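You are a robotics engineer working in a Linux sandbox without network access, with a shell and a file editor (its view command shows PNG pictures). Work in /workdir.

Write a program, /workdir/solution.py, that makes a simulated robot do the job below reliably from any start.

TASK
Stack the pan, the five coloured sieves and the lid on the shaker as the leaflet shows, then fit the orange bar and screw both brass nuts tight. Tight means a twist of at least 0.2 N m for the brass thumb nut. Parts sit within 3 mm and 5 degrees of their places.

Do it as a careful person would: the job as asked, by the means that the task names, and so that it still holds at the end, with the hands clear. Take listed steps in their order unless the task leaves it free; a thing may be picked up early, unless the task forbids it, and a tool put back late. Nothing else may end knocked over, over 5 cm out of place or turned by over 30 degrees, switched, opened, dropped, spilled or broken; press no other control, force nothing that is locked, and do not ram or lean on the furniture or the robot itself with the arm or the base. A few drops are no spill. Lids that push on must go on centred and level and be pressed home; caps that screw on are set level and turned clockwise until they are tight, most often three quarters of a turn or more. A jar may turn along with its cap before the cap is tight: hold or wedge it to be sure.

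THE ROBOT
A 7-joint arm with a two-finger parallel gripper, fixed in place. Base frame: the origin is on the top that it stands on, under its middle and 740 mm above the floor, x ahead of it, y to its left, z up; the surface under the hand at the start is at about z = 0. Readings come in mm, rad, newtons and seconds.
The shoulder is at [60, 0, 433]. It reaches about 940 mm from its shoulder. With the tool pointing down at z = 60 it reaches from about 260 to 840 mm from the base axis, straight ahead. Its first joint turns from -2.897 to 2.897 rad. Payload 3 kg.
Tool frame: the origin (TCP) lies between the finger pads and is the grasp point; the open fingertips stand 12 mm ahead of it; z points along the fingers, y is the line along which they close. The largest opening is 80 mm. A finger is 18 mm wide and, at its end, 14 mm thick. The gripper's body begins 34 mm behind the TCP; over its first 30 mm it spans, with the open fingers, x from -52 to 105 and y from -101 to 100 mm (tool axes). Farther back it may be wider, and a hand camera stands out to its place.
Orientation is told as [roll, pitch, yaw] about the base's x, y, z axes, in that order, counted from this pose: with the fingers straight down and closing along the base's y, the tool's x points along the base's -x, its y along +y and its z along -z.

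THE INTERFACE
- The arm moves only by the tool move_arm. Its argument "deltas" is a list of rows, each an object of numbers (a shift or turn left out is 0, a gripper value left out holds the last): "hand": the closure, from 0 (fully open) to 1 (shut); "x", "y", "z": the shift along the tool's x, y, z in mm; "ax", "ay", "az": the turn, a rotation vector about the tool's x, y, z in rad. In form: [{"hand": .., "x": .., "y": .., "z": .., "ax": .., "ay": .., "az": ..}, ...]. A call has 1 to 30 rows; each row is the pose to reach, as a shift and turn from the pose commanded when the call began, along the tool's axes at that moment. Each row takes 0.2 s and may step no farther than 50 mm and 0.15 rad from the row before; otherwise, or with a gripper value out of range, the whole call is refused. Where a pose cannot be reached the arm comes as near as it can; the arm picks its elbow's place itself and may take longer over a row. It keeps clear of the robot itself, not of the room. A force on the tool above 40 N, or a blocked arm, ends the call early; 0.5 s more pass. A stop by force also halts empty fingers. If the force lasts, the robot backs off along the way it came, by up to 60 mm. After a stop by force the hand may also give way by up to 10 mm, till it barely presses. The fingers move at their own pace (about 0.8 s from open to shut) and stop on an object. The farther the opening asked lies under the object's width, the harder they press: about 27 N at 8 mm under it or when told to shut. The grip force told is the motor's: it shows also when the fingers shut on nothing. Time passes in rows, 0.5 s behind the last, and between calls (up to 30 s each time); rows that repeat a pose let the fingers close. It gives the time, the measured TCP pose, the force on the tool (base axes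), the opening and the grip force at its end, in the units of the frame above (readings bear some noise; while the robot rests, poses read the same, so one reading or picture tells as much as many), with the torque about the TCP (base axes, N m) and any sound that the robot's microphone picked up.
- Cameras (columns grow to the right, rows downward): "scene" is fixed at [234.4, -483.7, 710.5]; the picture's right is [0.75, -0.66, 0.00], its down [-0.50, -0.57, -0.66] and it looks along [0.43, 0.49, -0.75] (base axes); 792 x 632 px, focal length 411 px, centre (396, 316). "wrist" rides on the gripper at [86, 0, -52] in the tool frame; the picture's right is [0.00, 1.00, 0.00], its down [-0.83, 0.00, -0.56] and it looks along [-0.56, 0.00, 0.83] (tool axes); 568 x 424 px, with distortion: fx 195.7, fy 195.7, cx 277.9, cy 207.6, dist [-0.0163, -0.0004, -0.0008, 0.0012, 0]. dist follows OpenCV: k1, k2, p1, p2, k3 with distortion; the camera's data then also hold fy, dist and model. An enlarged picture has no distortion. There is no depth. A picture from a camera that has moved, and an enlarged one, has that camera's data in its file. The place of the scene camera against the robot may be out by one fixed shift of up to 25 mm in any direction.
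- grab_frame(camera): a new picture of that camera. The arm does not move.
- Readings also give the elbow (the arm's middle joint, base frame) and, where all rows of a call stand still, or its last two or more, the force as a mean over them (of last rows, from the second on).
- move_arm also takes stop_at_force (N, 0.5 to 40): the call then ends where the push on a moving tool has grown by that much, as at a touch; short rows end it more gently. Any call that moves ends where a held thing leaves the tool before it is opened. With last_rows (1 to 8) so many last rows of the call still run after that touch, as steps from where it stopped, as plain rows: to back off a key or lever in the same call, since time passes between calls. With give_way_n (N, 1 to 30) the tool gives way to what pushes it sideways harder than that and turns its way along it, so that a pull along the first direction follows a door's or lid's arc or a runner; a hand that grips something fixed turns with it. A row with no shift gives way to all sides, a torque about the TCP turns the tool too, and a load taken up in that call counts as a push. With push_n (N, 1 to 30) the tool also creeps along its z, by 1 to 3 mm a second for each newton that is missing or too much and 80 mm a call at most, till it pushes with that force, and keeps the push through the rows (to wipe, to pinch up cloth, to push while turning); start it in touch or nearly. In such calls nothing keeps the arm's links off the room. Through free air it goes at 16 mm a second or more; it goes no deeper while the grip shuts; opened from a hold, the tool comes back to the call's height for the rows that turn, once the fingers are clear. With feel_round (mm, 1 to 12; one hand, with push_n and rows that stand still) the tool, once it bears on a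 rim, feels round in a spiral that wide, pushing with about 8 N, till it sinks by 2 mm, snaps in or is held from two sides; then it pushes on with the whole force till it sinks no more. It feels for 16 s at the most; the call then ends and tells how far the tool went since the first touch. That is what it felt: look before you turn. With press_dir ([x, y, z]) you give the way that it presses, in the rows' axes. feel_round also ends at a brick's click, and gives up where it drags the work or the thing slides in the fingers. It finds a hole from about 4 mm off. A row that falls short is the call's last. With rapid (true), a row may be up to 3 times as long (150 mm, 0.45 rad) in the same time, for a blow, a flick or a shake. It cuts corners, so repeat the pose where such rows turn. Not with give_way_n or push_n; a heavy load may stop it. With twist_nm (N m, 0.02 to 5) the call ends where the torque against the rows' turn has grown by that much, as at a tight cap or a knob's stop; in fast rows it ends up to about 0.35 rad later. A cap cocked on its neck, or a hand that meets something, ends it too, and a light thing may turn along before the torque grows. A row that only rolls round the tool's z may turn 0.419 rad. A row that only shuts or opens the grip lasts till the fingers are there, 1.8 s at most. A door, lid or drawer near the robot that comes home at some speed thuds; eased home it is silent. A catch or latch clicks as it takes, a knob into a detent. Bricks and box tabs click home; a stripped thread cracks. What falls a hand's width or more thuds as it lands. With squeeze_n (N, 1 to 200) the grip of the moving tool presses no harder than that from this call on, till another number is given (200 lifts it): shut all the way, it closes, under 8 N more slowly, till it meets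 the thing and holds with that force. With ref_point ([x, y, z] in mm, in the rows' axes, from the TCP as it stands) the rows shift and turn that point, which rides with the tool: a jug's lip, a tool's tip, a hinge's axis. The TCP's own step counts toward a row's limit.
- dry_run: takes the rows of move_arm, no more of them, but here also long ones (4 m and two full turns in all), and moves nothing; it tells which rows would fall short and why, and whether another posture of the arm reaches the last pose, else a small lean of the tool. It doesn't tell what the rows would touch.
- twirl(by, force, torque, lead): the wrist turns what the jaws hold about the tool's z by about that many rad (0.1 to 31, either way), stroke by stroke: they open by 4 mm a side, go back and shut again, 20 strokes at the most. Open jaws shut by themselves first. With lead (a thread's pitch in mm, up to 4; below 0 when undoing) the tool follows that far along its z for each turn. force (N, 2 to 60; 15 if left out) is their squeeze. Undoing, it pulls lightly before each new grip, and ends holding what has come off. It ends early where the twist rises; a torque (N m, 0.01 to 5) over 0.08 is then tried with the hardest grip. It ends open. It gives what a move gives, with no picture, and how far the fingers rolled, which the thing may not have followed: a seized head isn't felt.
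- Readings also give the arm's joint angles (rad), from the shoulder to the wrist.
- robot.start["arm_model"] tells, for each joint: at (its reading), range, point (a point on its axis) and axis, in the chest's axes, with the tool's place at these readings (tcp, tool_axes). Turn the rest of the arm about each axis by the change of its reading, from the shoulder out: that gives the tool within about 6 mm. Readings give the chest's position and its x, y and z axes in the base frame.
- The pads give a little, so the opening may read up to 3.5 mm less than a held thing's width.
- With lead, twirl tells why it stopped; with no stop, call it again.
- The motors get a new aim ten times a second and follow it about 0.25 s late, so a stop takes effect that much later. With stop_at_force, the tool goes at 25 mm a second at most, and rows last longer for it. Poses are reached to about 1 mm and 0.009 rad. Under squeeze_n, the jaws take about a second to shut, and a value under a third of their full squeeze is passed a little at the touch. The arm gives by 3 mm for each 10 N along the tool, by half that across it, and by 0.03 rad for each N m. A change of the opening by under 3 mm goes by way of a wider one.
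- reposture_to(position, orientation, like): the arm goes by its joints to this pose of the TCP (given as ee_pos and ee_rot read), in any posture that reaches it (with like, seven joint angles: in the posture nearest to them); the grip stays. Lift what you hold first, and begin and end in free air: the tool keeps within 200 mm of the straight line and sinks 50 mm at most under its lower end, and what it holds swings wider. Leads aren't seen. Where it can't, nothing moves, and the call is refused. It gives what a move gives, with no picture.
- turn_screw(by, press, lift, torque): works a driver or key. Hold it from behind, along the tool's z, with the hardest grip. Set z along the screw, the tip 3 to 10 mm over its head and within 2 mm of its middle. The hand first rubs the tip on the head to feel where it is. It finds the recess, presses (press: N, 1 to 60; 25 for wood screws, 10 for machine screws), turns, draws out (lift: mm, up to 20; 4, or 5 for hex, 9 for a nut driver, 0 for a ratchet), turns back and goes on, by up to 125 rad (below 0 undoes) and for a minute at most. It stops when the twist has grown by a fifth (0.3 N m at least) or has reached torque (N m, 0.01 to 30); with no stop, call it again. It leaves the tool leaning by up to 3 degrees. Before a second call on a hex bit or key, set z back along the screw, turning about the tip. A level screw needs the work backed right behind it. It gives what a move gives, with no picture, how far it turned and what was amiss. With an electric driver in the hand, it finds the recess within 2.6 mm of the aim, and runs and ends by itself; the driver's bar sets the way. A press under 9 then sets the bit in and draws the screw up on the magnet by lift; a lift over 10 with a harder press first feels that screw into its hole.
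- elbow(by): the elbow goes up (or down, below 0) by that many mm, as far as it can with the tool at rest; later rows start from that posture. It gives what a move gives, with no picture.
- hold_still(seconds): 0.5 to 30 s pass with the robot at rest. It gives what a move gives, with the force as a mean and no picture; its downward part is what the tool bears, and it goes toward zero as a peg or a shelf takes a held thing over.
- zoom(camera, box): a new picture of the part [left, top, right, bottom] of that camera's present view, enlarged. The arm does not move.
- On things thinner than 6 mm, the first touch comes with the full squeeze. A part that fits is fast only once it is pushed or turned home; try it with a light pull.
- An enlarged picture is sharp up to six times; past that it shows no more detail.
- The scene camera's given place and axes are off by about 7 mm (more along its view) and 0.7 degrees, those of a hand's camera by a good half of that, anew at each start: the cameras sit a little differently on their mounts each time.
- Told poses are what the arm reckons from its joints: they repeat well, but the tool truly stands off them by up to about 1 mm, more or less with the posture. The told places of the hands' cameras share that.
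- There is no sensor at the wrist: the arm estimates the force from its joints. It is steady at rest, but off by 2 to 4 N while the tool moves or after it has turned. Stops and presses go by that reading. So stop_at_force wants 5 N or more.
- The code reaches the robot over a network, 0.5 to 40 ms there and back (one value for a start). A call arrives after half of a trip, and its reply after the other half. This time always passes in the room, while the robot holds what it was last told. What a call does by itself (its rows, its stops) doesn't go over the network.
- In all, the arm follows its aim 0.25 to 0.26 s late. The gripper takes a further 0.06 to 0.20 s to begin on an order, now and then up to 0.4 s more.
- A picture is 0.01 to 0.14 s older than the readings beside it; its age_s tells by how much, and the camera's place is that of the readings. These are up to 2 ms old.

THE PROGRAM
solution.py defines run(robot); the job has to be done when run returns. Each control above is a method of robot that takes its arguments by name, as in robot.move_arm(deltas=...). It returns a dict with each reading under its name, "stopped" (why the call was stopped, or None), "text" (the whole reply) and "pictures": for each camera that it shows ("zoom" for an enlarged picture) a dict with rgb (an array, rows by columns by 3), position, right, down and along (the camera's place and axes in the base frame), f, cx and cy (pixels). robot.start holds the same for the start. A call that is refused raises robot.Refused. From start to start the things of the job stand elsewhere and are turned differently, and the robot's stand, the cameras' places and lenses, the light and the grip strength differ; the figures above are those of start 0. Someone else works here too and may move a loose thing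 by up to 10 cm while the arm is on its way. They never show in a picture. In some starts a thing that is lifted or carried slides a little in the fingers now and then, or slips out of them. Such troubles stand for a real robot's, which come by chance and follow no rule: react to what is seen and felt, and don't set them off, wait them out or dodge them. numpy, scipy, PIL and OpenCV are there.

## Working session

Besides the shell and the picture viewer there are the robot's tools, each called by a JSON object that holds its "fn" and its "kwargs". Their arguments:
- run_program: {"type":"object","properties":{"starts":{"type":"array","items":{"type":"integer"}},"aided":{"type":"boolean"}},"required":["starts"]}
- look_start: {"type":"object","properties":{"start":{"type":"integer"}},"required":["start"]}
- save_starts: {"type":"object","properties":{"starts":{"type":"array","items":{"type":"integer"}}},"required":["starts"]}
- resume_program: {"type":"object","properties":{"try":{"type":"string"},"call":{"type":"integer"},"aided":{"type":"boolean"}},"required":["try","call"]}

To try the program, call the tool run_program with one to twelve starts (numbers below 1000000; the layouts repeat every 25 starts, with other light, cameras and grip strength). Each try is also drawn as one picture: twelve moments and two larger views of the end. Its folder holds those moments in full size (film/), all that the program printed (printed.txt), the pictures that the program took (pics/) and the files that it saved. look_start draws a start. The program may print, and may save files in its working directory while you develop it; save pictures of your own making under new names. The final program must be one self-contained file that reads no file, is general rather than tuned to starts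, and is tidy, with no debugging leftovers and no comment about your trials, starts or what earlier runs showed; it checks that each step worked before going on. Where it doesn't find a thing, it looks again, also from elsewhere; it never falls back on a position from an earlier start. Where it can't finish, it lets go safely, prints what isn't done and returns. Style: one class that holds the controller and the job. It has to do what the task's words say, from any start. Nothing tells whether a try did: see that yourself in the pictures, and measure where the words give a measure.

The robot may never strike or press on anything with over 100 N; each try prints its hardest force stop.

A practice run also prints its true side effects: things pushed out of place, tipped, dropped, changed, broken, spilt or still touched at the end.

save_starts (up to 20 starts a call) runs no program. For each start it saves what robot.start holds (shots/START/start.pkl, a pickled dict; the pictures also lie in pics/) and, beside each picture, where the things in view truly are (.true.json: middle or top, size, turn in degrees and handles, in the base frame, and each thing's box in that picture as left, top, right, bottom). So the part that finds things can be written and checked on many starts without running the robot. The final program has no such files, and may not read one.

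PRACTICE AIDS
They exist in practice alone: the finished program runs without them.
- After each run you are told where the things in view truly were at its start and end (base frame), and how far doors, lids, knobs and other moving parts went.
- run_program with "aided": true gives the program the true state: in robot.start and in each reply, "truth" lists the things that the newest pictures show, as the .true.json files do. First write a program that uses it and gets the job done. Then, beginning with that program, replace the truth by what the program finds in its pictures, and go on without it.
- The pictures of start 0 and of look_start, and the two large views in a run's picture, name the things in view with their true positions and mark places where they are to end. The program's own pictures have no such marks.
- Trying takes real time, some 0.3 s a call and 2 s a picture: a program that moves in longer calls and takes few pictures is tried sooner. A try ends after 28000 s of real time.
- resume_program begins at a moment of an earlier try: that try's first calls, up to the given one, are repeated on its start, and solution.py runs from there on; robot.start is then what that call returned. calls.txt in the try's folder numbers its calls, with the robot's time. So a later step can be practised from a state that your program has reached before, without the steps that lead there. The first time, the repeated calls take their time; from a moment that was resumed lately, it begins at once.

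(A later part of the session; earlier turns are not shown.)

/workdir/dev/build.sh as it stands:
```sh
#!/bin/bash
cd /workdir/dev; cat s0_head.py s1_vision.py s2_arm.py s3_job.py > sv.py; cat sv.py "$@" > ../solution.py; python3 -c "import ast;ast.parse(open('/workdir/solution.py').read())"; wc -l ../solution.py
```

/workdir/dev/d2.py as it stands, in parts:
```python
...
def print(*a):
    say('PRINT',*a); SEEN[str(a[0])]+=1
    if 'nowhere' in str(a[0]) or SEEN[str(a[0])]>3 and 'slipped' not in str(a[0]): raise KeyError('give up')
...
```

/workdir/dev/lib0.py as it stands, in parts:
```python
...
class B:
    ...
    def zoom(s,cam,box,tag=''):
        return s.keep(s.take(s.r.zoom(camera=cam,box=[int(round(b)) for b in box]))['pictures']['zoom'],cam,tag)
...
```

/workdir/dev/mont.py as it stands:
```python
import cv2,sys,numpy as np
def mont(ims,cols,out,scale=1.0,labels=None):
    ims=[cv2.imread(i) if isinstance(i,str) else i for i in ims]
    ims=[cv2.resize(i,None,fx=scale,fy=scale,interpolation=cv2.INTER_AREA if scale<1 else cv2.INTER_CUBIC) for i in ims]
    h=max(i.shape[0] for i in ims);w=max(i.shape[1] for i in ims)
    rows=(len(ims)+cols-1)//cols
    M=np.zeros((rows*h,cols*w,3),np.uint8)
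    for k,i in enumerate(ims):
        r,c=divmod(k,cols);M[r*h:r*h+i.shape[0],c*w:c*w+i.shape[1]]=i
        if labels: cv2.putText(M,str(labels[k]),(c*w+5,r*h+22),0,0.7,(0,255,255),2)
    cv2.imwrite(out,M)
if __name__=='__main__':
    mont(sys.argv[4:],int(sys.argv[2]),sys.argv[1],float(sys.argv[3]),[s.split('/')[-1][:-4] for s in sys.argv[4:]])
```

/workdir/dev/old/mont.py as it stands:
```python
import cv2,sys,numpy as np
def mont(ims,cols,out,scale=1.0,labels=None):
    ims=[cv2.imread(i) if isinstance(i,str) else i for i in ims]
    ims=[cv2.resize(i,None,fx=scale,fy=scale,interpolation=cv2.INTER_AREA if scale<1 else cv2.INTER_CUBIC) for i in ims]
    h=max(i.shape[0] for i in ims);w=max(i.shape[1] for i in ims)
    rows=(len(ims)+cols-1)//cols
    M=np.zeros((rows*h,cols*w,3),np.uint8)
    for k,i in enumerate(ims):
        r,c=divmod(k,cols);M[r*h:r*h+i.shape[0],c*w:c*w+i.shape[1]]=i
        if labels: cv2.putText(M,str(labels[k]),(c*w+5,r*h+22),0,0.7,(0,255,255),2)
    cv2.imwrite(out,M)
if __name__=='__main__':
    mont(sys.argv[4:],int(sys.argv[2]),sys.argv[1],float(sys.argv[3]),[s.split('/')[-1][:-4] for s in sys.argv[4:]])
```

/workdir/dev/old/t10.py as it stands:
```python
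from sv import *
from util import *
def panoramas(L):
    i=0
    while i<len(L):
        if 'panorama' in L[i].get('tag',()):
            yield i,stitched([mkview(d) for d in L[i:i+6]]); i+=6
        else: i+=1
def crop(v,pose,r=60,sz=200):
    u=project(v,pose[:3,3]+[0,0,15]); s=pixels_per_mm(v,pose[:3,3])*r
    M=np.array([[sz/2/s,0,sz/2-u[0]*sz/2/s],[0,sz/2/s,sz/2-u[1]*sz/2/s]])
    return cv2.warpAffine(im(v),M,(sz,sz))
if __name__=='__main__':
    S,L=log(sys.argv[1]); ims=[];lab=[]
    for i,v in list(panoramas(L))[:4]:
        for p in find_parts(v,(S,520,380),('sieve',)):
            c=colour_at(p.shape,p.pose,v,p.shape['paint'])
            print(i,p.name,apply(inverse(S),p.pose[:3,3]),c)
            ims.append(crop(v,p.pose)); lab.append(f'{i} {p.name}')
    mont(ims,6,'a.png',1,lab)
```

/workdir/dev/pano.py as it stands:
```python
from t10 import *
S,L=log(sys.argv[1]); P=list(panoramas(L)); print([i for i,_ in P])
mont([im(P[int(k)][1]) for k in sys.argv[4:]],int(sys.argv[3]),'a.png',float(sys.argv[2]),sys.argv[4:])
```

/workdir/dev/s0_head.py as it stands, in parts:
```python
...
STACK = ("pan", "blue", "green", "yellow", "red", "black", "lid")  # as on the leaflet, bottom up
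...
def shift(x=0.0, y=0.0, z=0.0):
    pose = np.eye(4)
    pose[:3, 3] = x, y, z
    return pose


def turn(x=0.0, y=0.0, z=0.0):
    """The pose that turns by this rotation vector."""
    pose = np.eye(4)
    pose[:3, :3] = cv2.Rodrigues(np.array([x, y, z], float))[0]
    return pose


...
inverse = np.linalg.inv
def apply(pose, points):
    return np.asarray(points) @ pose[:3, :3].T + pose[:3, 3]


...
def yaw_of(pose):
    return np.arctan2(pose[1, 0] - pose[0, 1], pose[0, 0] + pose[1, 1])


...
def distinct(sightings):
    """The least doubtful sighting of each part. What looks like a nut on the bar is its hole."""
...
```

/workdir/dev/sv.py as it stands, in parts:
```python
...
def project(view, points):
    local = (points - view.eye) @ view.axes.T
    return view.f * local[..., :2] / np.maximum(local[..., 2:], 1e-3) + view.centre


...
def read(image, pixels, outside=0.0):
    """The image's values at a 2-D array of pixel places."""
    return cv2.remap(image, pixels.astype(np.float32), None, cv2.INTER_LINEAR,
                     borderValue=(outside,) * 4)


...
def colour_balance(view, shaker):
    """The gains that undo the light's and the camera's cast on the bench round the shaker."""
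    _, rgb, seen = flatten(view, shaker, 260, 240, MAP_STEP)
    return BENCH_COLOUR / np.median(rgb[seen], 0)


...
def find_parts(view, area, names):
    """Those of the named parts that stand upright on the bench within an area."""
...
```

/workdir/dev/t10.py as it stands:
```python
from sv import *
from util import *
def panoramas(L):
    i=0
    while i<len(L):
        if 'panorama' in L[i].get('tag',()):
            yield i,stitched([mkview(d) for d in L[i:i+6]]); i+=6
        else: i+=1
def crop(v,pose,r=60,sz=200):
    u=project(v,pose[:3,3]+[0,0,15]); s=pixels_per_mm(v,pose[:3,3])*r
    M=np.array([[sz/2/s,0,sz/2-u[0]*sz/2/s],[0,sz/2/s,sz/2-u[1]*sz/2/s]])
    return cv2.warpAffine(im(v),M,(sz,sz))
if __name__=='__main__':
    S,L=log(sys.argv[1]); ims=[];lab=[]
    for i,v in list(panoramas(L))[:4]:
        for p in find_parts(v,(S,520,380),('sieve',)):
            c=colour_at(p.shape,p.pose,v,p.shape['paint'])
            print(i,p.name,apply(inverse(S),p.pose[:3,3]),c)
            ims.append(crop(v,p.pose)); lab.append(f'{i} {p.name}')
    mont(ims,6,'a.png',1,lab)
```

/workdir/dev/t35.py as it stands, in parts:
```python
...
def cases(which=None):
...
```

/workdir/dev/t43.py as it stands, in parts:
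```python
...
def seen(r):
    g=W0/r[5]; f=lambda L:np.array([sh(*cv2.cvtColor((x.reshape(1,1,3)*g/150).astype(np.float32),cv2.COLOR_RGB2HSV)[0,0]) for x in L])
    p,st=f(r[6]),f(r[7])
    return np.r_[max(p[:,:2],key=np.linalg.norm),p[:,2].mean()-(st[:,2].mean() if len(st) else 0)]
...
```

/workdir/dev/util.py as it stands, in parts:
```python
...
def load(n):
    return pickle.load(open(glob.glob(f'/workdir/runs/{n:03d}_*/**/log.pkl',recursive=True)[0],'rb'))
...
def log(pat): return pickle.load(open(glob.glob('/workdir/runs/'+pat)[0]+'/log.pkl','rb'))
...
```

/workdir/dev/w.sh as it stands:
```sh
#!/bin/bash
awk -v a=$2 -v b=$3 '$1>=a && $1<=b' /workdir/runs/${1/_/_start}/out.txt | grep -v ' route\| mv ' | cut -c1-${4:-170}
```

View /workdir/start0/pics/000_scene.png

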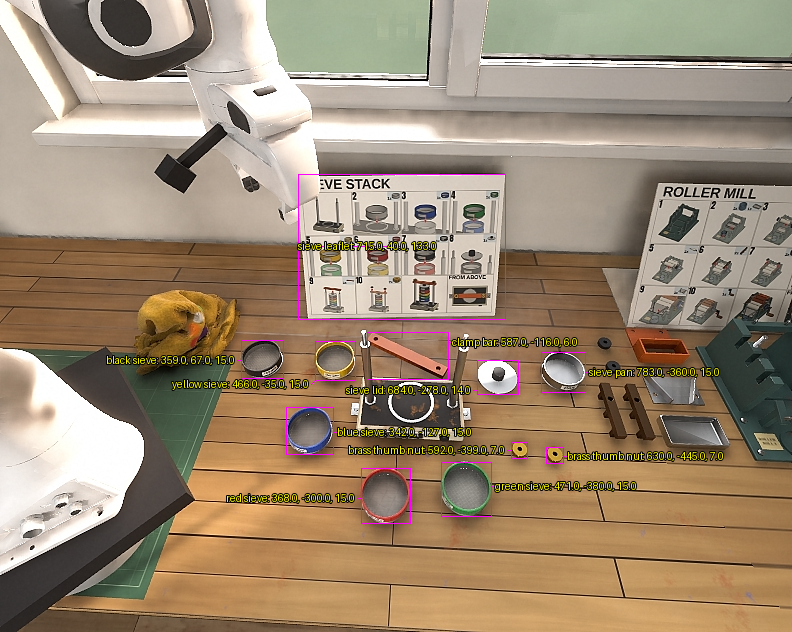

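```bash
cd /workdir && cp solution.py dev/dev_058.py && cat > solution.py <<'E'
def run(robot):
    robot.zoom(camera="scene", box=[296, 170, 510, 325])
    robot.zoom(camera="scene", box=[296, 185, 428, 290])
    robot.zoom(camera="scene", box=[376, 185, 508, 290])
    robot.zoom(camera="scene", box=[340, 225, 472, 330])
E
```

```text
(no output)
```

{"fn": "run_program", "kwargs": {"starts": [0], "aided": true}}

```text
start 0: the program ran to its end; ended at 0 s after 4 calls; force stops 0; side effects: none; picture: runs/059_start0/film.png
truly, at the start (base frame, mm): sieve pan middle [783.0, -360.0, 15.0], turned -37.0 degrees; blue sieve middle [342.0, -127.0, 15.0], turned -66.0 degrees; green sieve middle [471.0, -380.0, 15.0], turned 76.0 degrees; yellow sieve middle [466.0, -35.0, 15.0], turned -47.0 degrees; red sieve middle [368.0, -300.0, 15.0], turned -70.0 degrees; black sieve middle [359.0, 67.0, 15.0], turned -6.0 degrees; sieve lid middle [684.0, -278.0, 14.0], turned -150.0 degrees; clamp bar middle [587.0, -116.0, 6.0], turned -73.0 degrees; brass thumb nut middle [592.0, -399.0, 7.0], turned -113.0 degrees; brass thumb nut middle [630.0, -445.0, 7.0], turned -101.0 degrees; sieve leaflet middle [715.0, 40.0, 133.0], turned -41.0 degrees
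truly, at the end (base frame, mm): sieve pan middle [783.0, -360.0, 15.0], turned -37.0 degrees; blue sieve middle [342.0, -127.0, 15.0], turned -66.0 degrees; green sieve middle [471.0, -380.0, 15.0], turned 76.0 degrees; yellow sieve middle [466.0, -35.0, 15.0], turned -47.0 degrees; red sieve middle [368.0, -300.0, 15.0], turned -70.0 degrees; black sieve middle [359.0, 67.0, 15.0], turned -6.0 degrees; sieve lid middle [684.0, -278.0, 14.0], turned -150.0 degrees; clamp bar middle [587.0, -116.0, 6.0], turned -73.0 degrees; brass thumb nut middle [592.0, -399.0, 7.0], turned -113.0 degrees; brass thumb nut middle [630.0, -445.0, 7.0], turned -101.0 degrees; sieve leaflet middle [715.0, 40.0, 133.0], turned -41.0 degrees
```

```bash
cd /workdir/dev && ./build.sh && ls ../runs/059_start0/pics && python mont.py a.png 2 1 $(ls ../runs/059_start0/pics/*zoom*.png)
```

```text
1633 ../solution.py
000_scene.json
000_scene.png
000_wrist.json
000_wrist.png
001_zoom.json
001_zoom.png
002_zoom.json
002_zoom.png
003_zoom.json
003_zoom.png
004_zoom.json
004_zoom.png
```

View /workdir/dev/a.png

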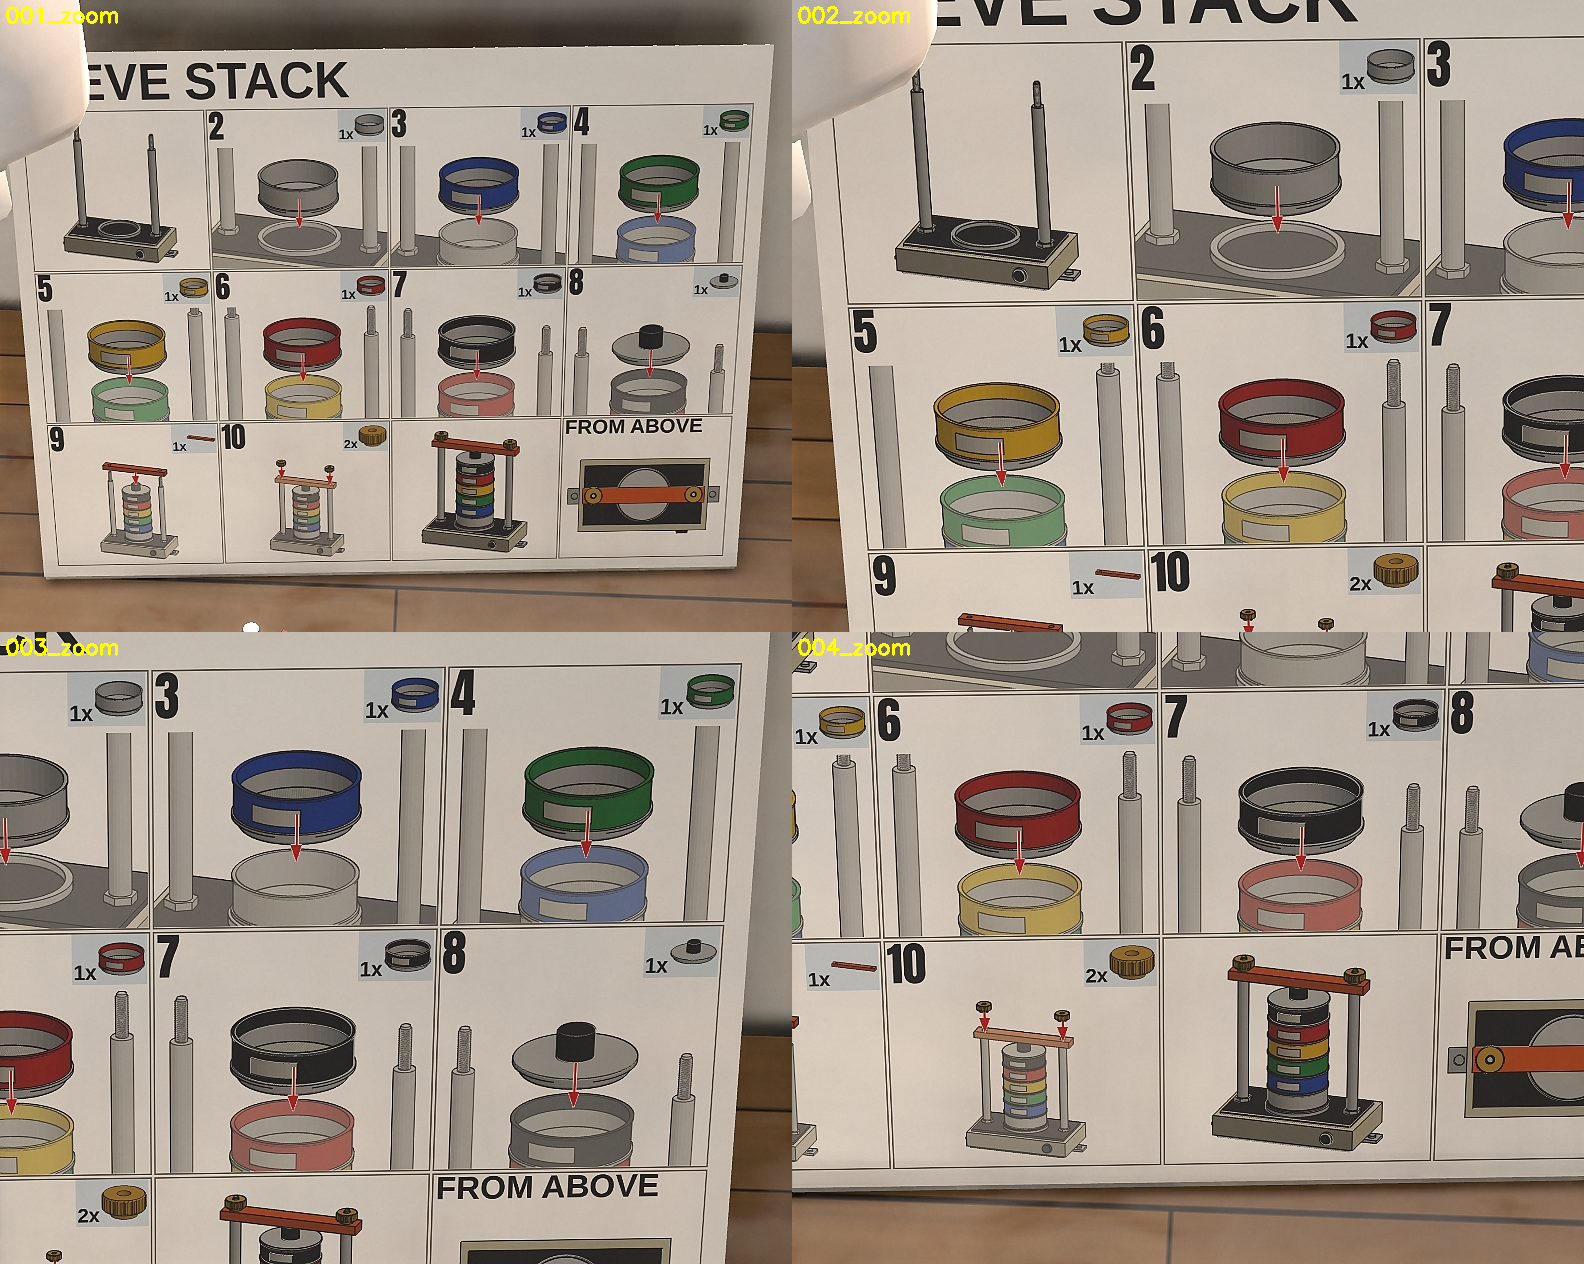

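```bash
cd /workdir/dev && grep -il label *.py old/* | head; python - <<'E'
import json,glob,numpy as np
for s in range(25):
    T={}
    for f in glob.glob(f'/workdir/shots/{s}/pics/*.true.json'):
        for t in json.load(open(f))['things']: T[t['name']]=t
    y0=T['bearing bar']['yaw'] if 'bearing bar' in T else None
    print(s,y0,[(n.split()[0 if n[0]!='s' else 1],int(T[n]['centre'][0]),int(T[n]['centre'][1]),int(T[n]['yaw'])) for n in ('sieve pan','blue sieve','green sieve','yellow sieve','red sieve','black sieve') if n in T])
E
cat util.py show2.py
```

```text
mont.py
old/mont.py
0 None [('pan', 783, -360, -37), ('blue', 342, -127, -66), ('green', 471, -380, 76), ('yellow', 466, -35, -47), ('red', 368, -300, -70), ('black', 359, 67, -6)]
1 None [('pan', 745, 299, 146), ('blue', 270, 64, -22), ('green', 601, 167, 74), ('yellow', 465, 68, -18), ('red', 284, 285, -4), ('black', 148, 306, 172)]
2 None [('pan', 740, -318, -134), ('blue', 225, 31, -63), ('green', 609, -359, -97), ('yellow', 442, 24, -169), ('red', 307, -156, -22), ('black', 401, 179, 12)]
3 None [('pan', 817, -204, -125), ('blue', 206, 18, -104), ('green', 495, -363, 135), ('yellow', 424, 77, -109), ('red', 352, -38, -62), ('black', 341, -210, 51)]
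4 None [('pan', 656, -262, 130), ('blue', 224, -12, -100), ('green', 457, -389, -21), ('yellow', 373, -292, -139), ('red', 293, -186, 179), ('black', 327, 111, 165)]
5 None [('pan', 750, 258, 9), ('blue', 233, 109, -36), ('green', 576, 79, 68), ('yellow', 324, 335, 124), ('red', 432, 17, -89), ('black', 203, 266, -89)]
6 None [('pan', 284, -763, -78), ('blue', 16, -456, -30), ('green', -7, -658, -68), ('yellow', 296, -292, 86), ('red', 27, -311, 134), ('black', 187, -273, -85)]
7 None [('pan', 710, -347, -34), ('blue', 239, -32, -100), ('green', 449, -457, -138), ('yellow', 419, 56, -77), ('red', 553, -69, -19), ('black', 292, 115, -67)]
8 None [('pan', 728, -313, 137), ('blue', 218, -33, -68), ('green', 609, -380, -60), ('yellow', 410, 13, -18), ('red', 294, -222, 51), ('black', 295, 107, 114)]
9 None [('pan', 598, -329, 139), ('blue', 302, -87, -77), ('green', 471, -383, 5), ('yellow', 459, 13, -69), ('red', 371, -295, -113), ('black', 329, 129, -18)]
10 None [('pan', 654, -397, -65), ('blue', 248, 35, -59), ('green', 682, -227, -49), ('yellow', 409, -34, -11), ('red', 399, -287, -37), ('black', 358, 131, 72)]
11 None [('pan', 764, -349, 60), ('blue', 221, -41, -88), ('green', 509, -522, -23), ('yellow', 461, 10, -38), ('red', 355, -125, -5), ('black', 413, 144, 131)]
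12 None [('pan', 305, 786, 36), ('blue', -45, 263, 26), ('green', 332, 575, -45), ('yellow', 316, 352, -178), ('red', 108, 298, 53), ('black', -170, 388, 54)]
13 None [('pan', 765, -312, -172), ('blue', 240, -71, -106), ('green', 538, -563, -93), ('yellow', 634, -129, 64), ('red', 395, -98, 9), ('black', 471, -1, 44)]
14 None [('pan', 326, -735, 62), ('blue', 12, -177, -117), ('green', 24, -604, -15), ('yellow', 216, -275, 150), ('red', 58, -287, -68), ('black', -65, -414, 16)]
15 None [('pan', 757, 303, 97), ('blue', 277, 146, 130), ('green', 585, 9, 108), ('yellow', 318, 293, 26), ('red', 455, 68, -117), ('black', 141, 243, 10)]
16 None [('pan', 717, -263, 19), ('blue', 272, 40, -55), ('green', 498, -368, 121), ('yellow', 387, -35, -37), ('red', 370, -319, -98), ('black', 400, 142, 140)]
17 None [('pan', 860, -271, -44), ('blue', 244, -29, -47), ('green', 547, -415, 120), ('yellow', 379, -274, -126), ('red', 424, -39, -73), ('black', 346, 104, -132)]
18 None [('pan', 741, 333, 144), ('blue', 277, 144, -51), ('green', 637, -4, -62), ('yellow', 340, 340, -140), ('red', 484, 35, 163), ('black', 160, 388, -24)]
19 None [('pan', 780, -347, -48), ('blue', 248, -24, -62), ('green', 421, -413, -117), ('yellow', 479, -57, -19), ('red', 305, -283, 169), ('black', 351, 44, -32)]
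20 None [('pan', 874, -204, 59), ('blue', 258, -3, -74), ('green', 636, -424, 126), ('yellow', 406, -312, 86), ('red', 320, -197, 7), ('black', 370, 108, -37)]
21 None [('pan', 390, -362, 61), ('blue', 211, 34, -72), ('green', 608, -154, 62), ('yellow', 321, -42, -80), ('red', 482, -5, -93), ('black', 349, 133, 76)]
22 None [('pan', 569, -538, -164), ('blue', 475, -16, -25), ('green', 619, -390, -45), ('yellow', 626, -117, 143), ('red', 318, -143, -105), ('black', 342, 154, -177)]
23 None [('pan', 293, 775, -124), ('blue', -96, 303, 30), ('green', 346, 459, 7), ('yellow', 3, 468, -136), ('red', 69, 343, 42), ('black', 310, 326, 143)]
24 None [('pan', 829, -253, -155), ('blue', 300, -291, 28), ('green', 623, -389, 138), ('yellow', 432, -342, 37), ('red', 384, -43, -55), ('black', 328, 70, 114)]
import pickle,cv2,numpy as np,sys,glob
from mont import mont
np.set_printoptions(precision=2,suppress=True,linewidth=200)
def load(n):
    return pickle.load(open(glob.glob(f'/workdir/runs/{n:03d}_*/**/log.pkl',recursive=True)[0],'rb'))
def bgr(d): return np.ascontiguousarray(d['rgb'][...,::-1])
def views(path):
    import sv
    from types import SimpleNamespace
    S,L=pickle.load(open(path+'/log.pkl','rb')); out=[]
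    for d in L:
        v=sv.make_view(dict(rgb=d['rgb'],right=d['axes'][0],down=d['axes'][1],along=d['axes'][2],position=d['eye'],f=d['f'],cx=0,cy=0))
        for k in d:
            if k!='rgb': setattr(v,k,d[k])
        out.append(v)
    return S,out
def im(v): return np.ascontiguousarray(v.rgb[...,::-1]).astype(np.uint8)
def draw(img,v,shape,T,col=(0,255,0)):
    import sv
    p,_=sv.outline(shape,T,v)
    for u in sv.project(v,sv.apply(T,p)): cv2.circle(img,(int(round(u[0]*4)),int(round(u[1]*4))),3,col,-1,cv2.LINE_AA,2)
    return img
def mkview(d):
    import sv
    v=sv.make_view(dict(rgb=d['rgb'],right=d['axes'][0],down=d['axes'][1],along=d['axes'][2],position=d['eye'],f=d['f'],cx=0,cy=0))
    for k in d:
        if k not in('rgb','grain'): setattr(v,k,d[k])
    return v
def log(pat): return pickle.load(open(glob.glob('/workdir/runs/'+pat)[0]+'/log.pkl','rb'))
_mk=mkview
def mkview(d):
    import sv
    v=_mk(d)
    if 'balance' not in d: v.balance=np.ones(3)
    return v
# show2.py scale cols run:idx[r] ...
from sv import *
from util import *
ims=[];lab=[];C={}
for a in sys.argv[3:]:
    r,i=a.split(':')
    if r not in C: C={r:log(r.replace('_','_start'))}
    d=C[r][1][int(i.strip('r'))]; v=mkview(d); img=im(v)
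    if 'pose' in d and 'r' not in i: draw(img,v,SHAPES[form_of(d['name'])],d['pose'])
    ims.append(img); lab.append(a+' '+d.get('name',''))
mont(ims,int(sys.argv[2]),'a.png',float(sys.argv[1]),lab)
```

```bash
cd /workdir/dev && ./w.sh 058_463 0 140 170
```

```text
  27.6  bearings mount [ 1.93  1.32 -2.02 -6.99 -0.06 -7.41] drift [ 0.11 -0.19] q 0.91 (0.1,-0.2,0.0|z -0.000,-0.000,1.0|x -0)
  27.6 FIT pan
  30.2  survey 39.3s blue(-290.0,-84.5,0.0) green(268.8,-222.0,0.0) bar(-59.0,-172.8,0.0) lid(137.4,-63.7,0.0) red(-161.8,5.5,0.0) yellow(30.1,152.8,0.0) pan(251.5,115.9,
  30.2  plan plan_grasp 0.3s ('15.3', '(215.7,106.3,77.0|z -0.000,0.000,-1.0|x -75)', '(215.7,106.3,27.0|z -0.000,0.000,-1.0|x -75)', '[-0.41  1.1   0.    1.26 -0.    0.7
  44.4   exam 17 approach pan q0.78 True (251.6,116.0,0.0|z 0.000,0.000,1.0|x 0) d [0.1 0.1 0. ]
  52.5   meas 18 has_hold/pick_up/pick_up pan q0.91 (251.0,116.9,0.2|z 0.003,0.000,1.0|x -0) d [-0.5  0.9  0.2]
  53.7  plan plan_delivery 1.2s ('13.0', '(-0.4,-162.3,93.2|z 0.003,0.000,-1.0|x 0)', '(-0.4,-37.3,63.2|z 0.003,0.000,-1.0|x 0)', '[-1.16  0.57  0.27  2.4  -0.65  0.24 -2
  59.3   meas 19 measure_held/deliver pan q0.91 (-1.0,-125.2,65.7|z 0.000,0.002,1.0|x 75) d [-0.3  0.9  0.1]
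  61.0   meas 20 measure_held/lower_onto/deliver pan q0.97 (-1.1,-0.4,67.2|z -0.003,-0.005,1.0|x 75) d [-0.   0.1  0. ]
  66.4   meas 21 measure_held/lower_onto/deliver pan q0.89 (0.7,0.1,36.2|z -0.000,-0.000,1.0|x 75) d [ 0.1 -0.1  0.1]
  69.0   meas 22 deliver pan q0.91 (0.6,0.1,36.2|z -0.001,0.000,1.0|x 75) d [ 0.4 -0.4  0.2]
  71.0 FIT blue
  71.0  plan plan_grasp 5.6s ('35.7', '(-290.0,-47.5,78.2|z -0.149,-0.000,-1.0|x -180)', '(-290.0,-47.5,28.2|z -0.149,-0.000,-1.0|x -180)', '[-0.74  0.55  0.63  2.97  0.9
  80.9   posture off [0. 0. 9. 8. 7. 7. 1.] [-0.03  0.02  0.04 -0.02  0.09 -0.02 -0.08]
  80.9   exam 23 approach blue q0.99 True (-290.1,-85.4,0.0|z 0.000,0.000,1.0|x 0) d [-0.1 -0.8  0. ]
  85.4   meas 24 has_hold/pick_up/pick_up blue q0.99 (-291.6,-85.3,0.1|z 0.000,-0.002,1.0|x 0) d [-1.4  0.   0.1]
  86.7  plan plan_delivery 1.4s ('14.9', '(0.1,-162.2,118.2|z 0.149,-0.001,-1.0|x -0)', '(0.1,-37.2,88.2|z 0.149,-0.001,-1.0|x -0)', '[-0.98  0.48  0.07  2.5  -0.64  0.02
  94.8   meas 25 measure_held/deliver blue q0.97 (1.7,-125.2,89.7|z 0.001,0.010,1.0|x 180) d [-1.4  0.3 -0.2]
  96.6   meas 26 measure_held/lower_onto/deliver blue q0.97 (0.7,-0.6,89.8|z -0.007,0.012,1.0|x -180) d [ 0.1 -0.1 -0.1]
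 102.2   meas 27 measure_held/lower_onto/deliver blue q0.97 (0.6,-0.5,60.2|z -0.001,-0.001,1.0|x 180) d [-0.   0.   0.1]
 104.8   meas 28 deliver blue q0.98 (0.7,0.6,59.9|z -0.001,-0.001,1.0|x 180) d [-0.6 -0.8 -0.1]
 106.5 FIT green
 106.5  plan plan_grasp 0.1s ('5.4', '(242.7,-248.2,77.0|z -0.000,0.000,-1.0|x -45)', '(242.7,-248.2,27.0|z -0.000,0.000,-1.0|x -45)', '[-0.91  1.04  0.    1.39  0.    0.
 110.9   exam 29 approach green q0.90 True (268.6,-221.8,0.0|z 0.000,0.000,1.0|x -0) d [-0.2  0.3  0. ]
 115.3   meas 30 has_hold/pick_up/pick_up green q0.98 (268.6,-221.1,0.4|z -0.001,-0.003,1.0|x -0) d [-0.   0.6  0.4]
 116.8  plan plan_delivery 0.1s ('3.8', '(-0.1,-161.8,141.0|z 0.004,0.002,-1.0|x 0)', '(-0.1,-36.8,111.0|z 0.004,0.002,-1.0|x 0)', '[-0.77  0.38 -0.01  2.48  0.02  0.27 -
 120.1   meas 31 measure_held/deliver green q0.96 (-0.3,-124.9,114.4|z -0.001,-0.005,1.0|x 45) d [0.1 0.5 0.3]
 122.0   meas 32 measure_held/lower_onto/deliver green q0.95 (-0.1,0.6,113.3|z -0.001,-0.002,1.0|x 45) d [-0.   0.1  0.1]
 127.3   meas 33 measure_held/lower_onto/deliver green q0.96 (-0.3,-0.1,84.3|z -0.001,-0.002,1.0|x 45) d [0.  0.1 0. ]
 129.7   meas 34 deliver green q0.97 (-0.5,-0.4,84.3|z -0.001,-0.001,1.0|x 45) d [-0.6  0.2  0.3]
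 131.3 FIT yellow
 131.3  plan plan_grasp 0.1s ('4.2', '(48.6,120.7,77.0|z -0.000,-0.000,-1.0|x 30)', '(48.6,120.7,27.0|z -0.000,-0.000,-1.0|x 30)', '[-0.28  0.76 -0.    1.99  0.    0.4  -
 137.7   exam 35 approach yellow q0.99 True (29.5,152.3,0.0|z 0.000,0.000,1.0|x 0) d [-0.6 -0.5  0. ]
```

```bash
cd /workdir/dev && python pano.py 058_start463 1 1 0
```

```text
[11]
```

View /workdir/dev/a.png

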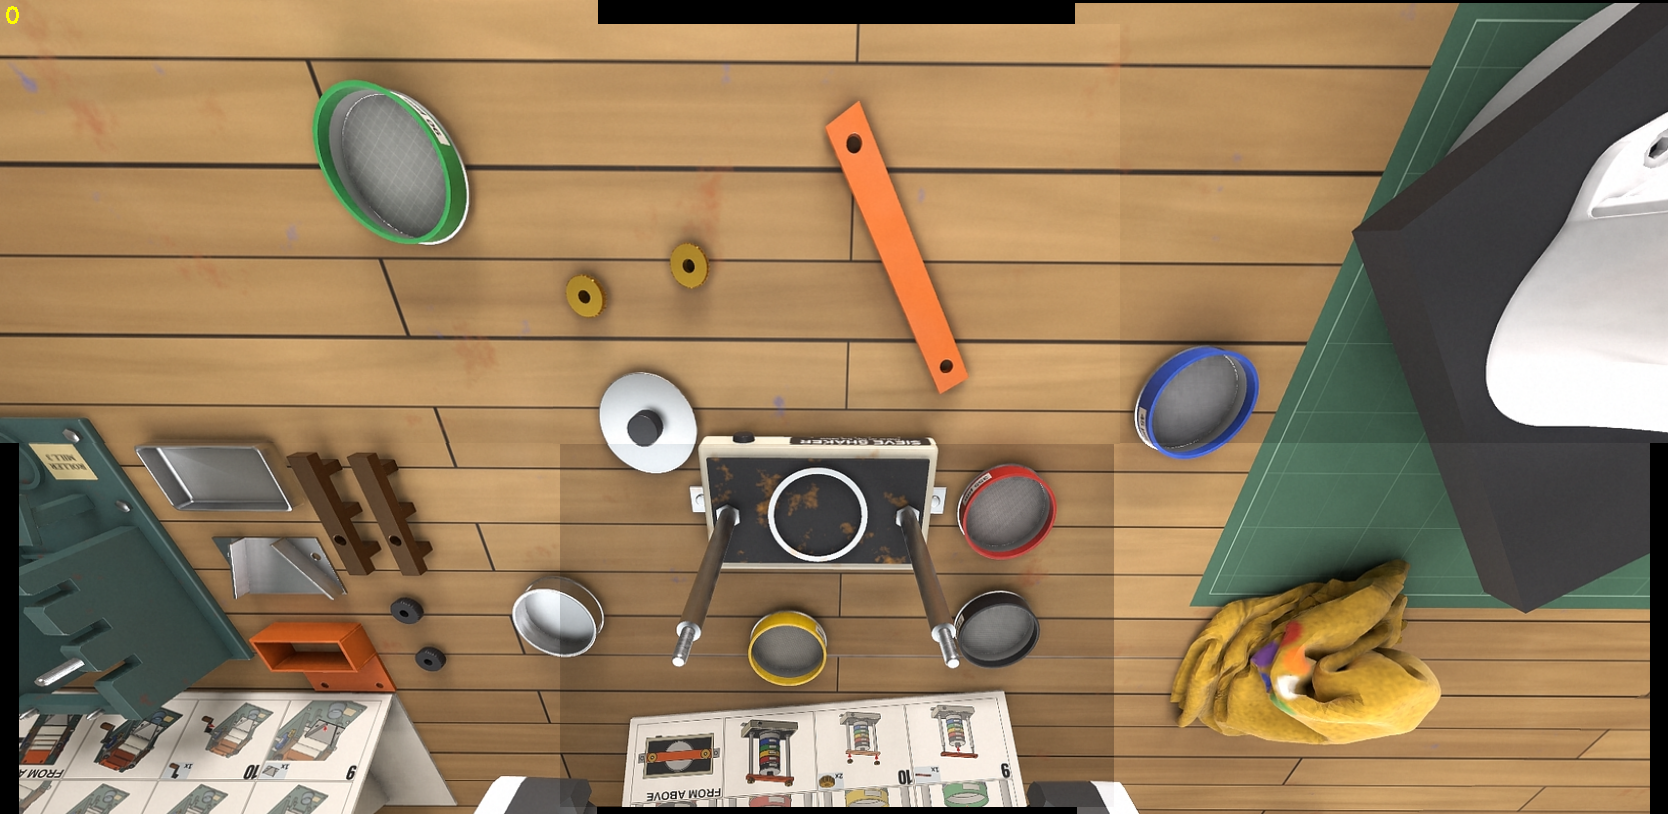

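```bash
cd /workdir/dev && cat > t56.py <<'E'
from t35 import *
import json
NAMES={'sieve pan':'pan','blue sieve':'blue','green sieve':'green','yellow sieve':'yellow','red sieve':'red','black sieve':'black'}
def truth(s):
    T={}
    for f in glob.glob(f'/workdir/shots/{s%25}/pics/*.true.json'):
        for t in json.load(open(f))['things']:
            if t['name'] in NAMES: T[NAMES[t['name']]]=t
    return T
def unwrap(v,pose,r=38):
    a,z=np.meshgrid(np.radians(np.arange(-180,180,.5)),np.arange(31,4,-.33))
    p=np.dstack([r*np.cos(a),r*np.sin(a),z]); img=read(v.rgb,project(v,apply(pose,p)))
    e=apply(inverse(pose),v.eye); vis=(e[0]*np.cos(a)+e[1]*np.sin(a)>r)
    return np.ascontiguousarray((img*vis[...,None]).clip(0,255).astype(np.uint8)[...,::-1])
if __name__=='__main__':
    ims=[];lab=[]
    for s,S,v,foot,line in cases([313,301,322]):
        v.balance=colour_balance(v,S); T=truth(s)
        for p in distinct(find_parts(v,(S,520,380),STACK[:6])):
            pose=shift(*p.pose[:3,3])@turn(z=np.radians(T[p.name]['yaw']))
            ims.append(unwrap(v,pose)); lab.append(f'{s}')
    mont(ims,2,'a.png',1,lab)
E
python t56.py
```

```text
(no output)
```

View /workdir/dev/a.png

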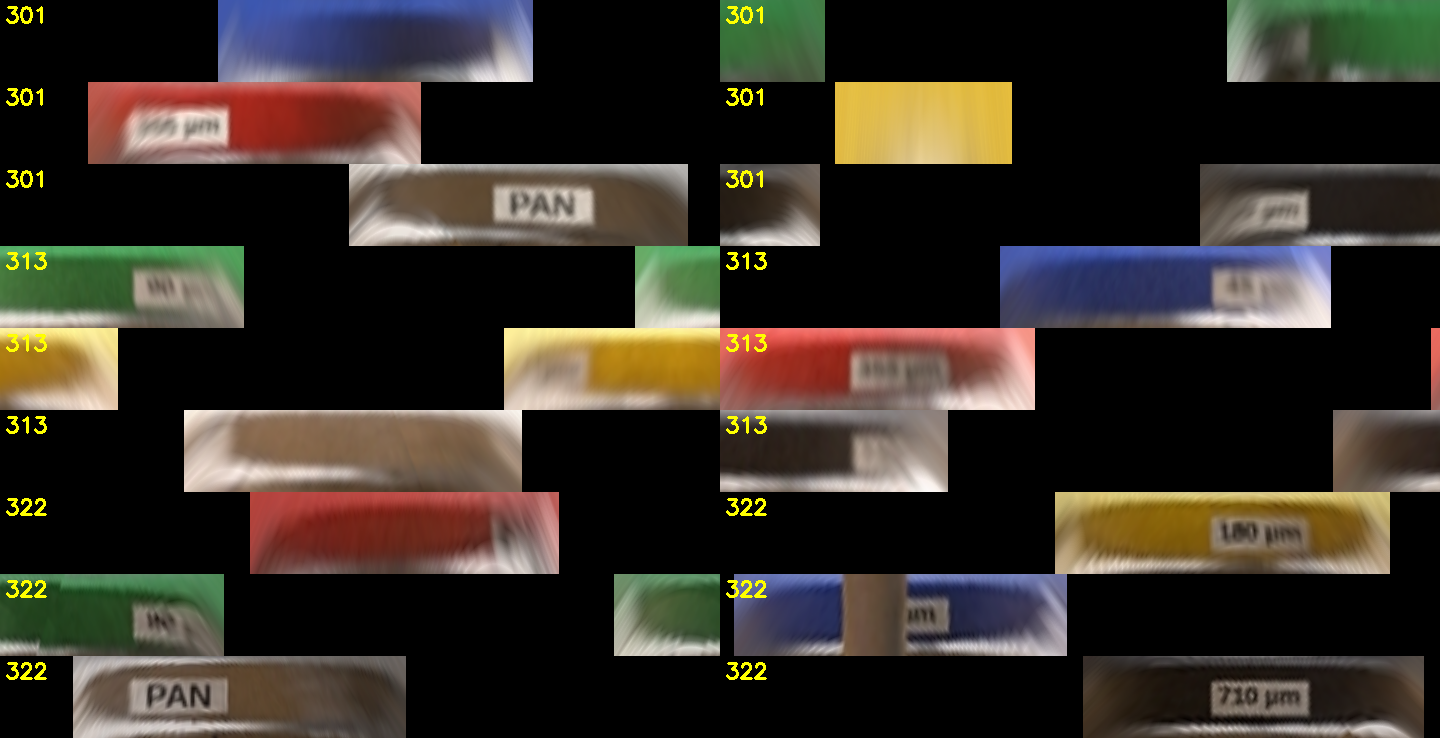

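```bash
cd /workdir/dev && python show2.py 0.7 4 058_463:17r 058_463:18r 058_463:20r 058_463:22r 058_463:23r 058_463:24r 058_463:26r 058_463:28r 058_475:17r 058_475:24r 058_475:36r 058_475:38r
```

```text
(no output)
```

View /workdir/dev/a.png

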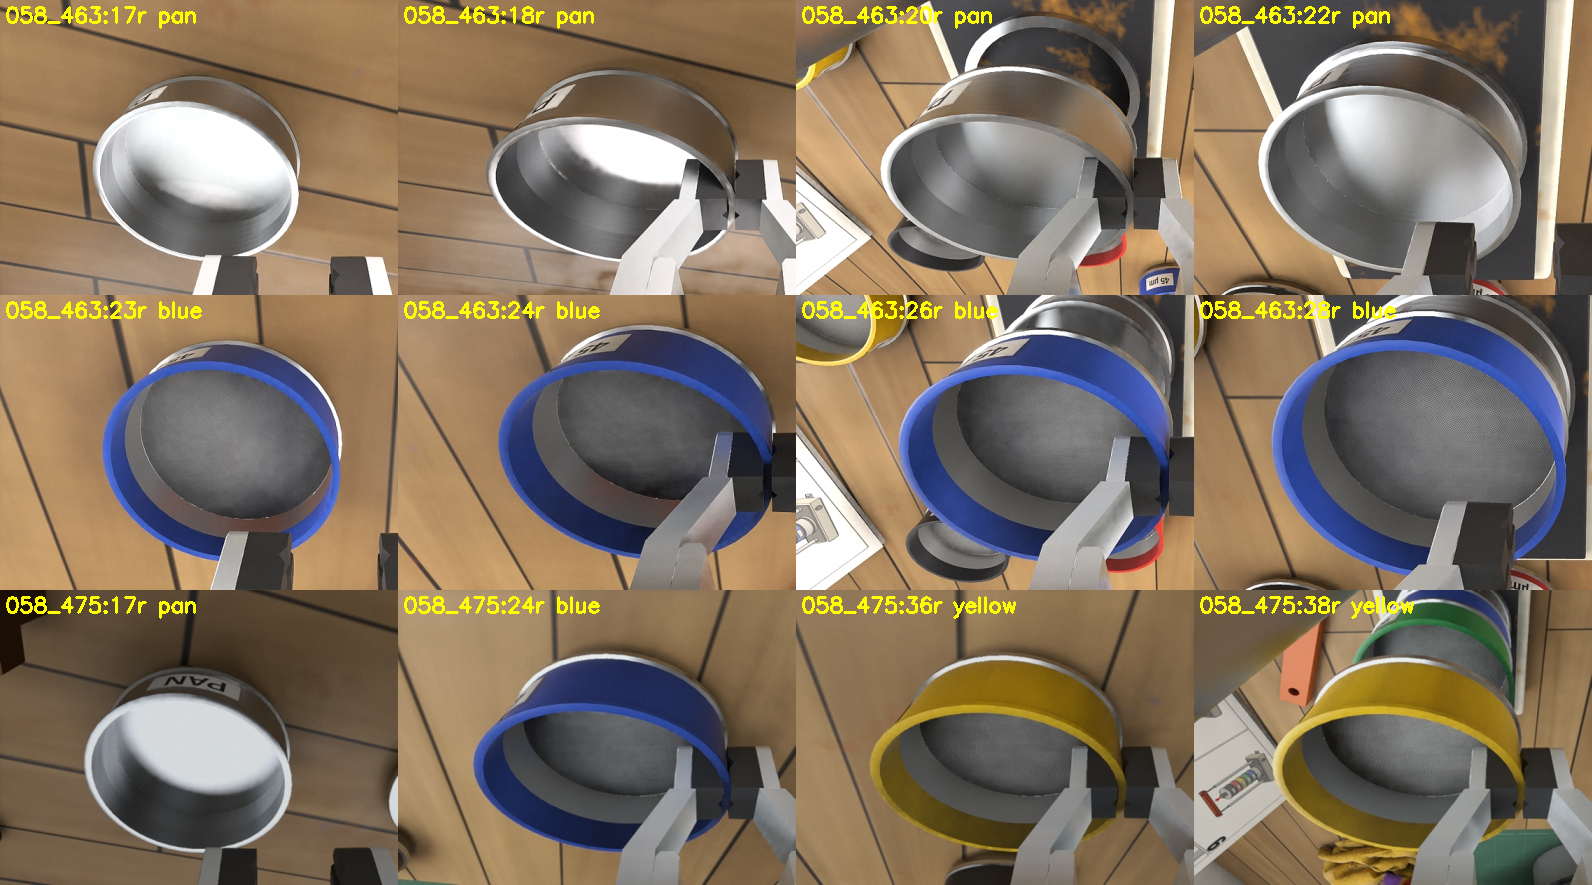

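```bash
cd /workdir/dev && cat > t57.py <<'E'
# dataset of close views with true yaw
from t56 import *
import os
os.makedirs('lab',exist_ok=True); seen=set()
for r in sorted(glob.glob('/workdir/runs/0[3-5]*_start*'),reverse=True):
    n=int(r.split('/')[-1][:3]); s=int(r.split('start')[1])
    if n not in (38,39,43,46,53,54,58) or s in seen or not os.path.exists(r+'/log.pkl'): continue
    seen.add(s); S,L=pickle.load(open(r+'/log.pkl','rb')); T=truth(s); out=[]; off={}; done=set()
    for d in L:
        nm=d.get('name')
        if nm not in T or d['quality']<.55 or nm in done: continue
        tag='/'.join(d['tag'][:3]); near=np.hypot(*(d['pose'][:2,3]-T[nm]['centre'][:2]))<4 and d['pose'][2,3]<3
        if tag.startswith('examine/approach'):
            if not near: done.add(nm); continue
            kind='hover'; off[nm]=np.radians(T[nm]['yaw'])-yaw_of(d['pose'])
        elif nm not in off: continue
        elif tag.startswith('has_hold'): kind='grip'
        elif tag.startswith('measure_held/deliver'): kind='gate'
        elif tag.startswith('measure_held/lower'): kind='above' 
        elif tag.startswith('deliver'): kind='seat'; done.add(nm)
        else: done.add(nm); continue
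        d=dict(d); d['rgb']=cv2.imencode('.png',d['rgb'])[1]; d['true']=d['pose']@turn(z=off[nm]); d['kind']=kind; d['s']=s; out.append(d)
    pickle.dump(out,open(f'lab/{s}.pkl','wb'))
print(len(seen))
E
time python t57.py; du -sh lab
```

```text
82
332K	lab
real	0m6.990s
user	0m1.392s
sys	0m3.693s
```

```bash
cd /workdir/dev && python - <<'E'
from util import *
S,L=log('058_start463')
for d in L[17:24]: print(d['tag'],d.get('name'))
E
```

```text
['examine', 'examine', 'approach'] pan
['has_hold', 'pick_up', 'pick_up'] pan
['measure_held', 'deliver'] pan
['measure_held', 'lower_onto', 'deliver'] pan
['measure_held', 'lower_onto', 'deliver'] pan
['deliver'] pan
['examine', 'examine', 'approach'] blue
```

```bash
cd /workdir/dev && sed -i "s#'examine/approach'#'examine/examine/approach'#" t57.py && time python t57.py; du -sh lab; cat > t58.py <<'E'
from t56 import *
def data(kinds,names=None,step=1):
    for f in sorted(glob.glob('lab/*.pkl'))[::step]:
        for d in pickle.load(open(f,'rb')):
            if d['kind'] in kinds and (not names or d['name'] in names):
                d['rgb']=cv2.imdecode(d['rgb'],1); yield d
def light(d):
    v=SimpleNamespace(**d); v.rgb=d['rgb'].astype(np.float32)
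    if 'balance' not in d: v.balance=np.ones(3)
    return v
def camoff(d):
    e=apply(inverse(d['true']),d['eye']); return (np.degrees(np.arctan2(e[1],e[0]))) % 180-90   # camera off label centre
if __name__=='__main__':
    ims=[];lab=[]
    for d in data(sys.argv[1].split(','),sys.argv[2].split(',')):
        o=camoff(d)
        if not 45<abs(o)<72: continue
        v=light(d); e=apply(inverse(d['true']),d['eye']); a=np.arctan2(e[1],e[0])
        u=unwrap(v,d['true']@turn(z=a))[:,220:500]; u=np.ascontiguousarray(u)
        for x in (-o-24,-o+24): cv2.line(u,(int(140+2*x),0),(int(140+2*x),8),(0,255,0),1)
        ims.append(u); lab.append('')
        if len(ims)==55: break
    mont(ims,5,'a.png',1)
E
python t58.py hover,gate pan
```

```text
82
805M	lab
real	0m29.606s
user	0m23.181s
sys	0m4.395s
```

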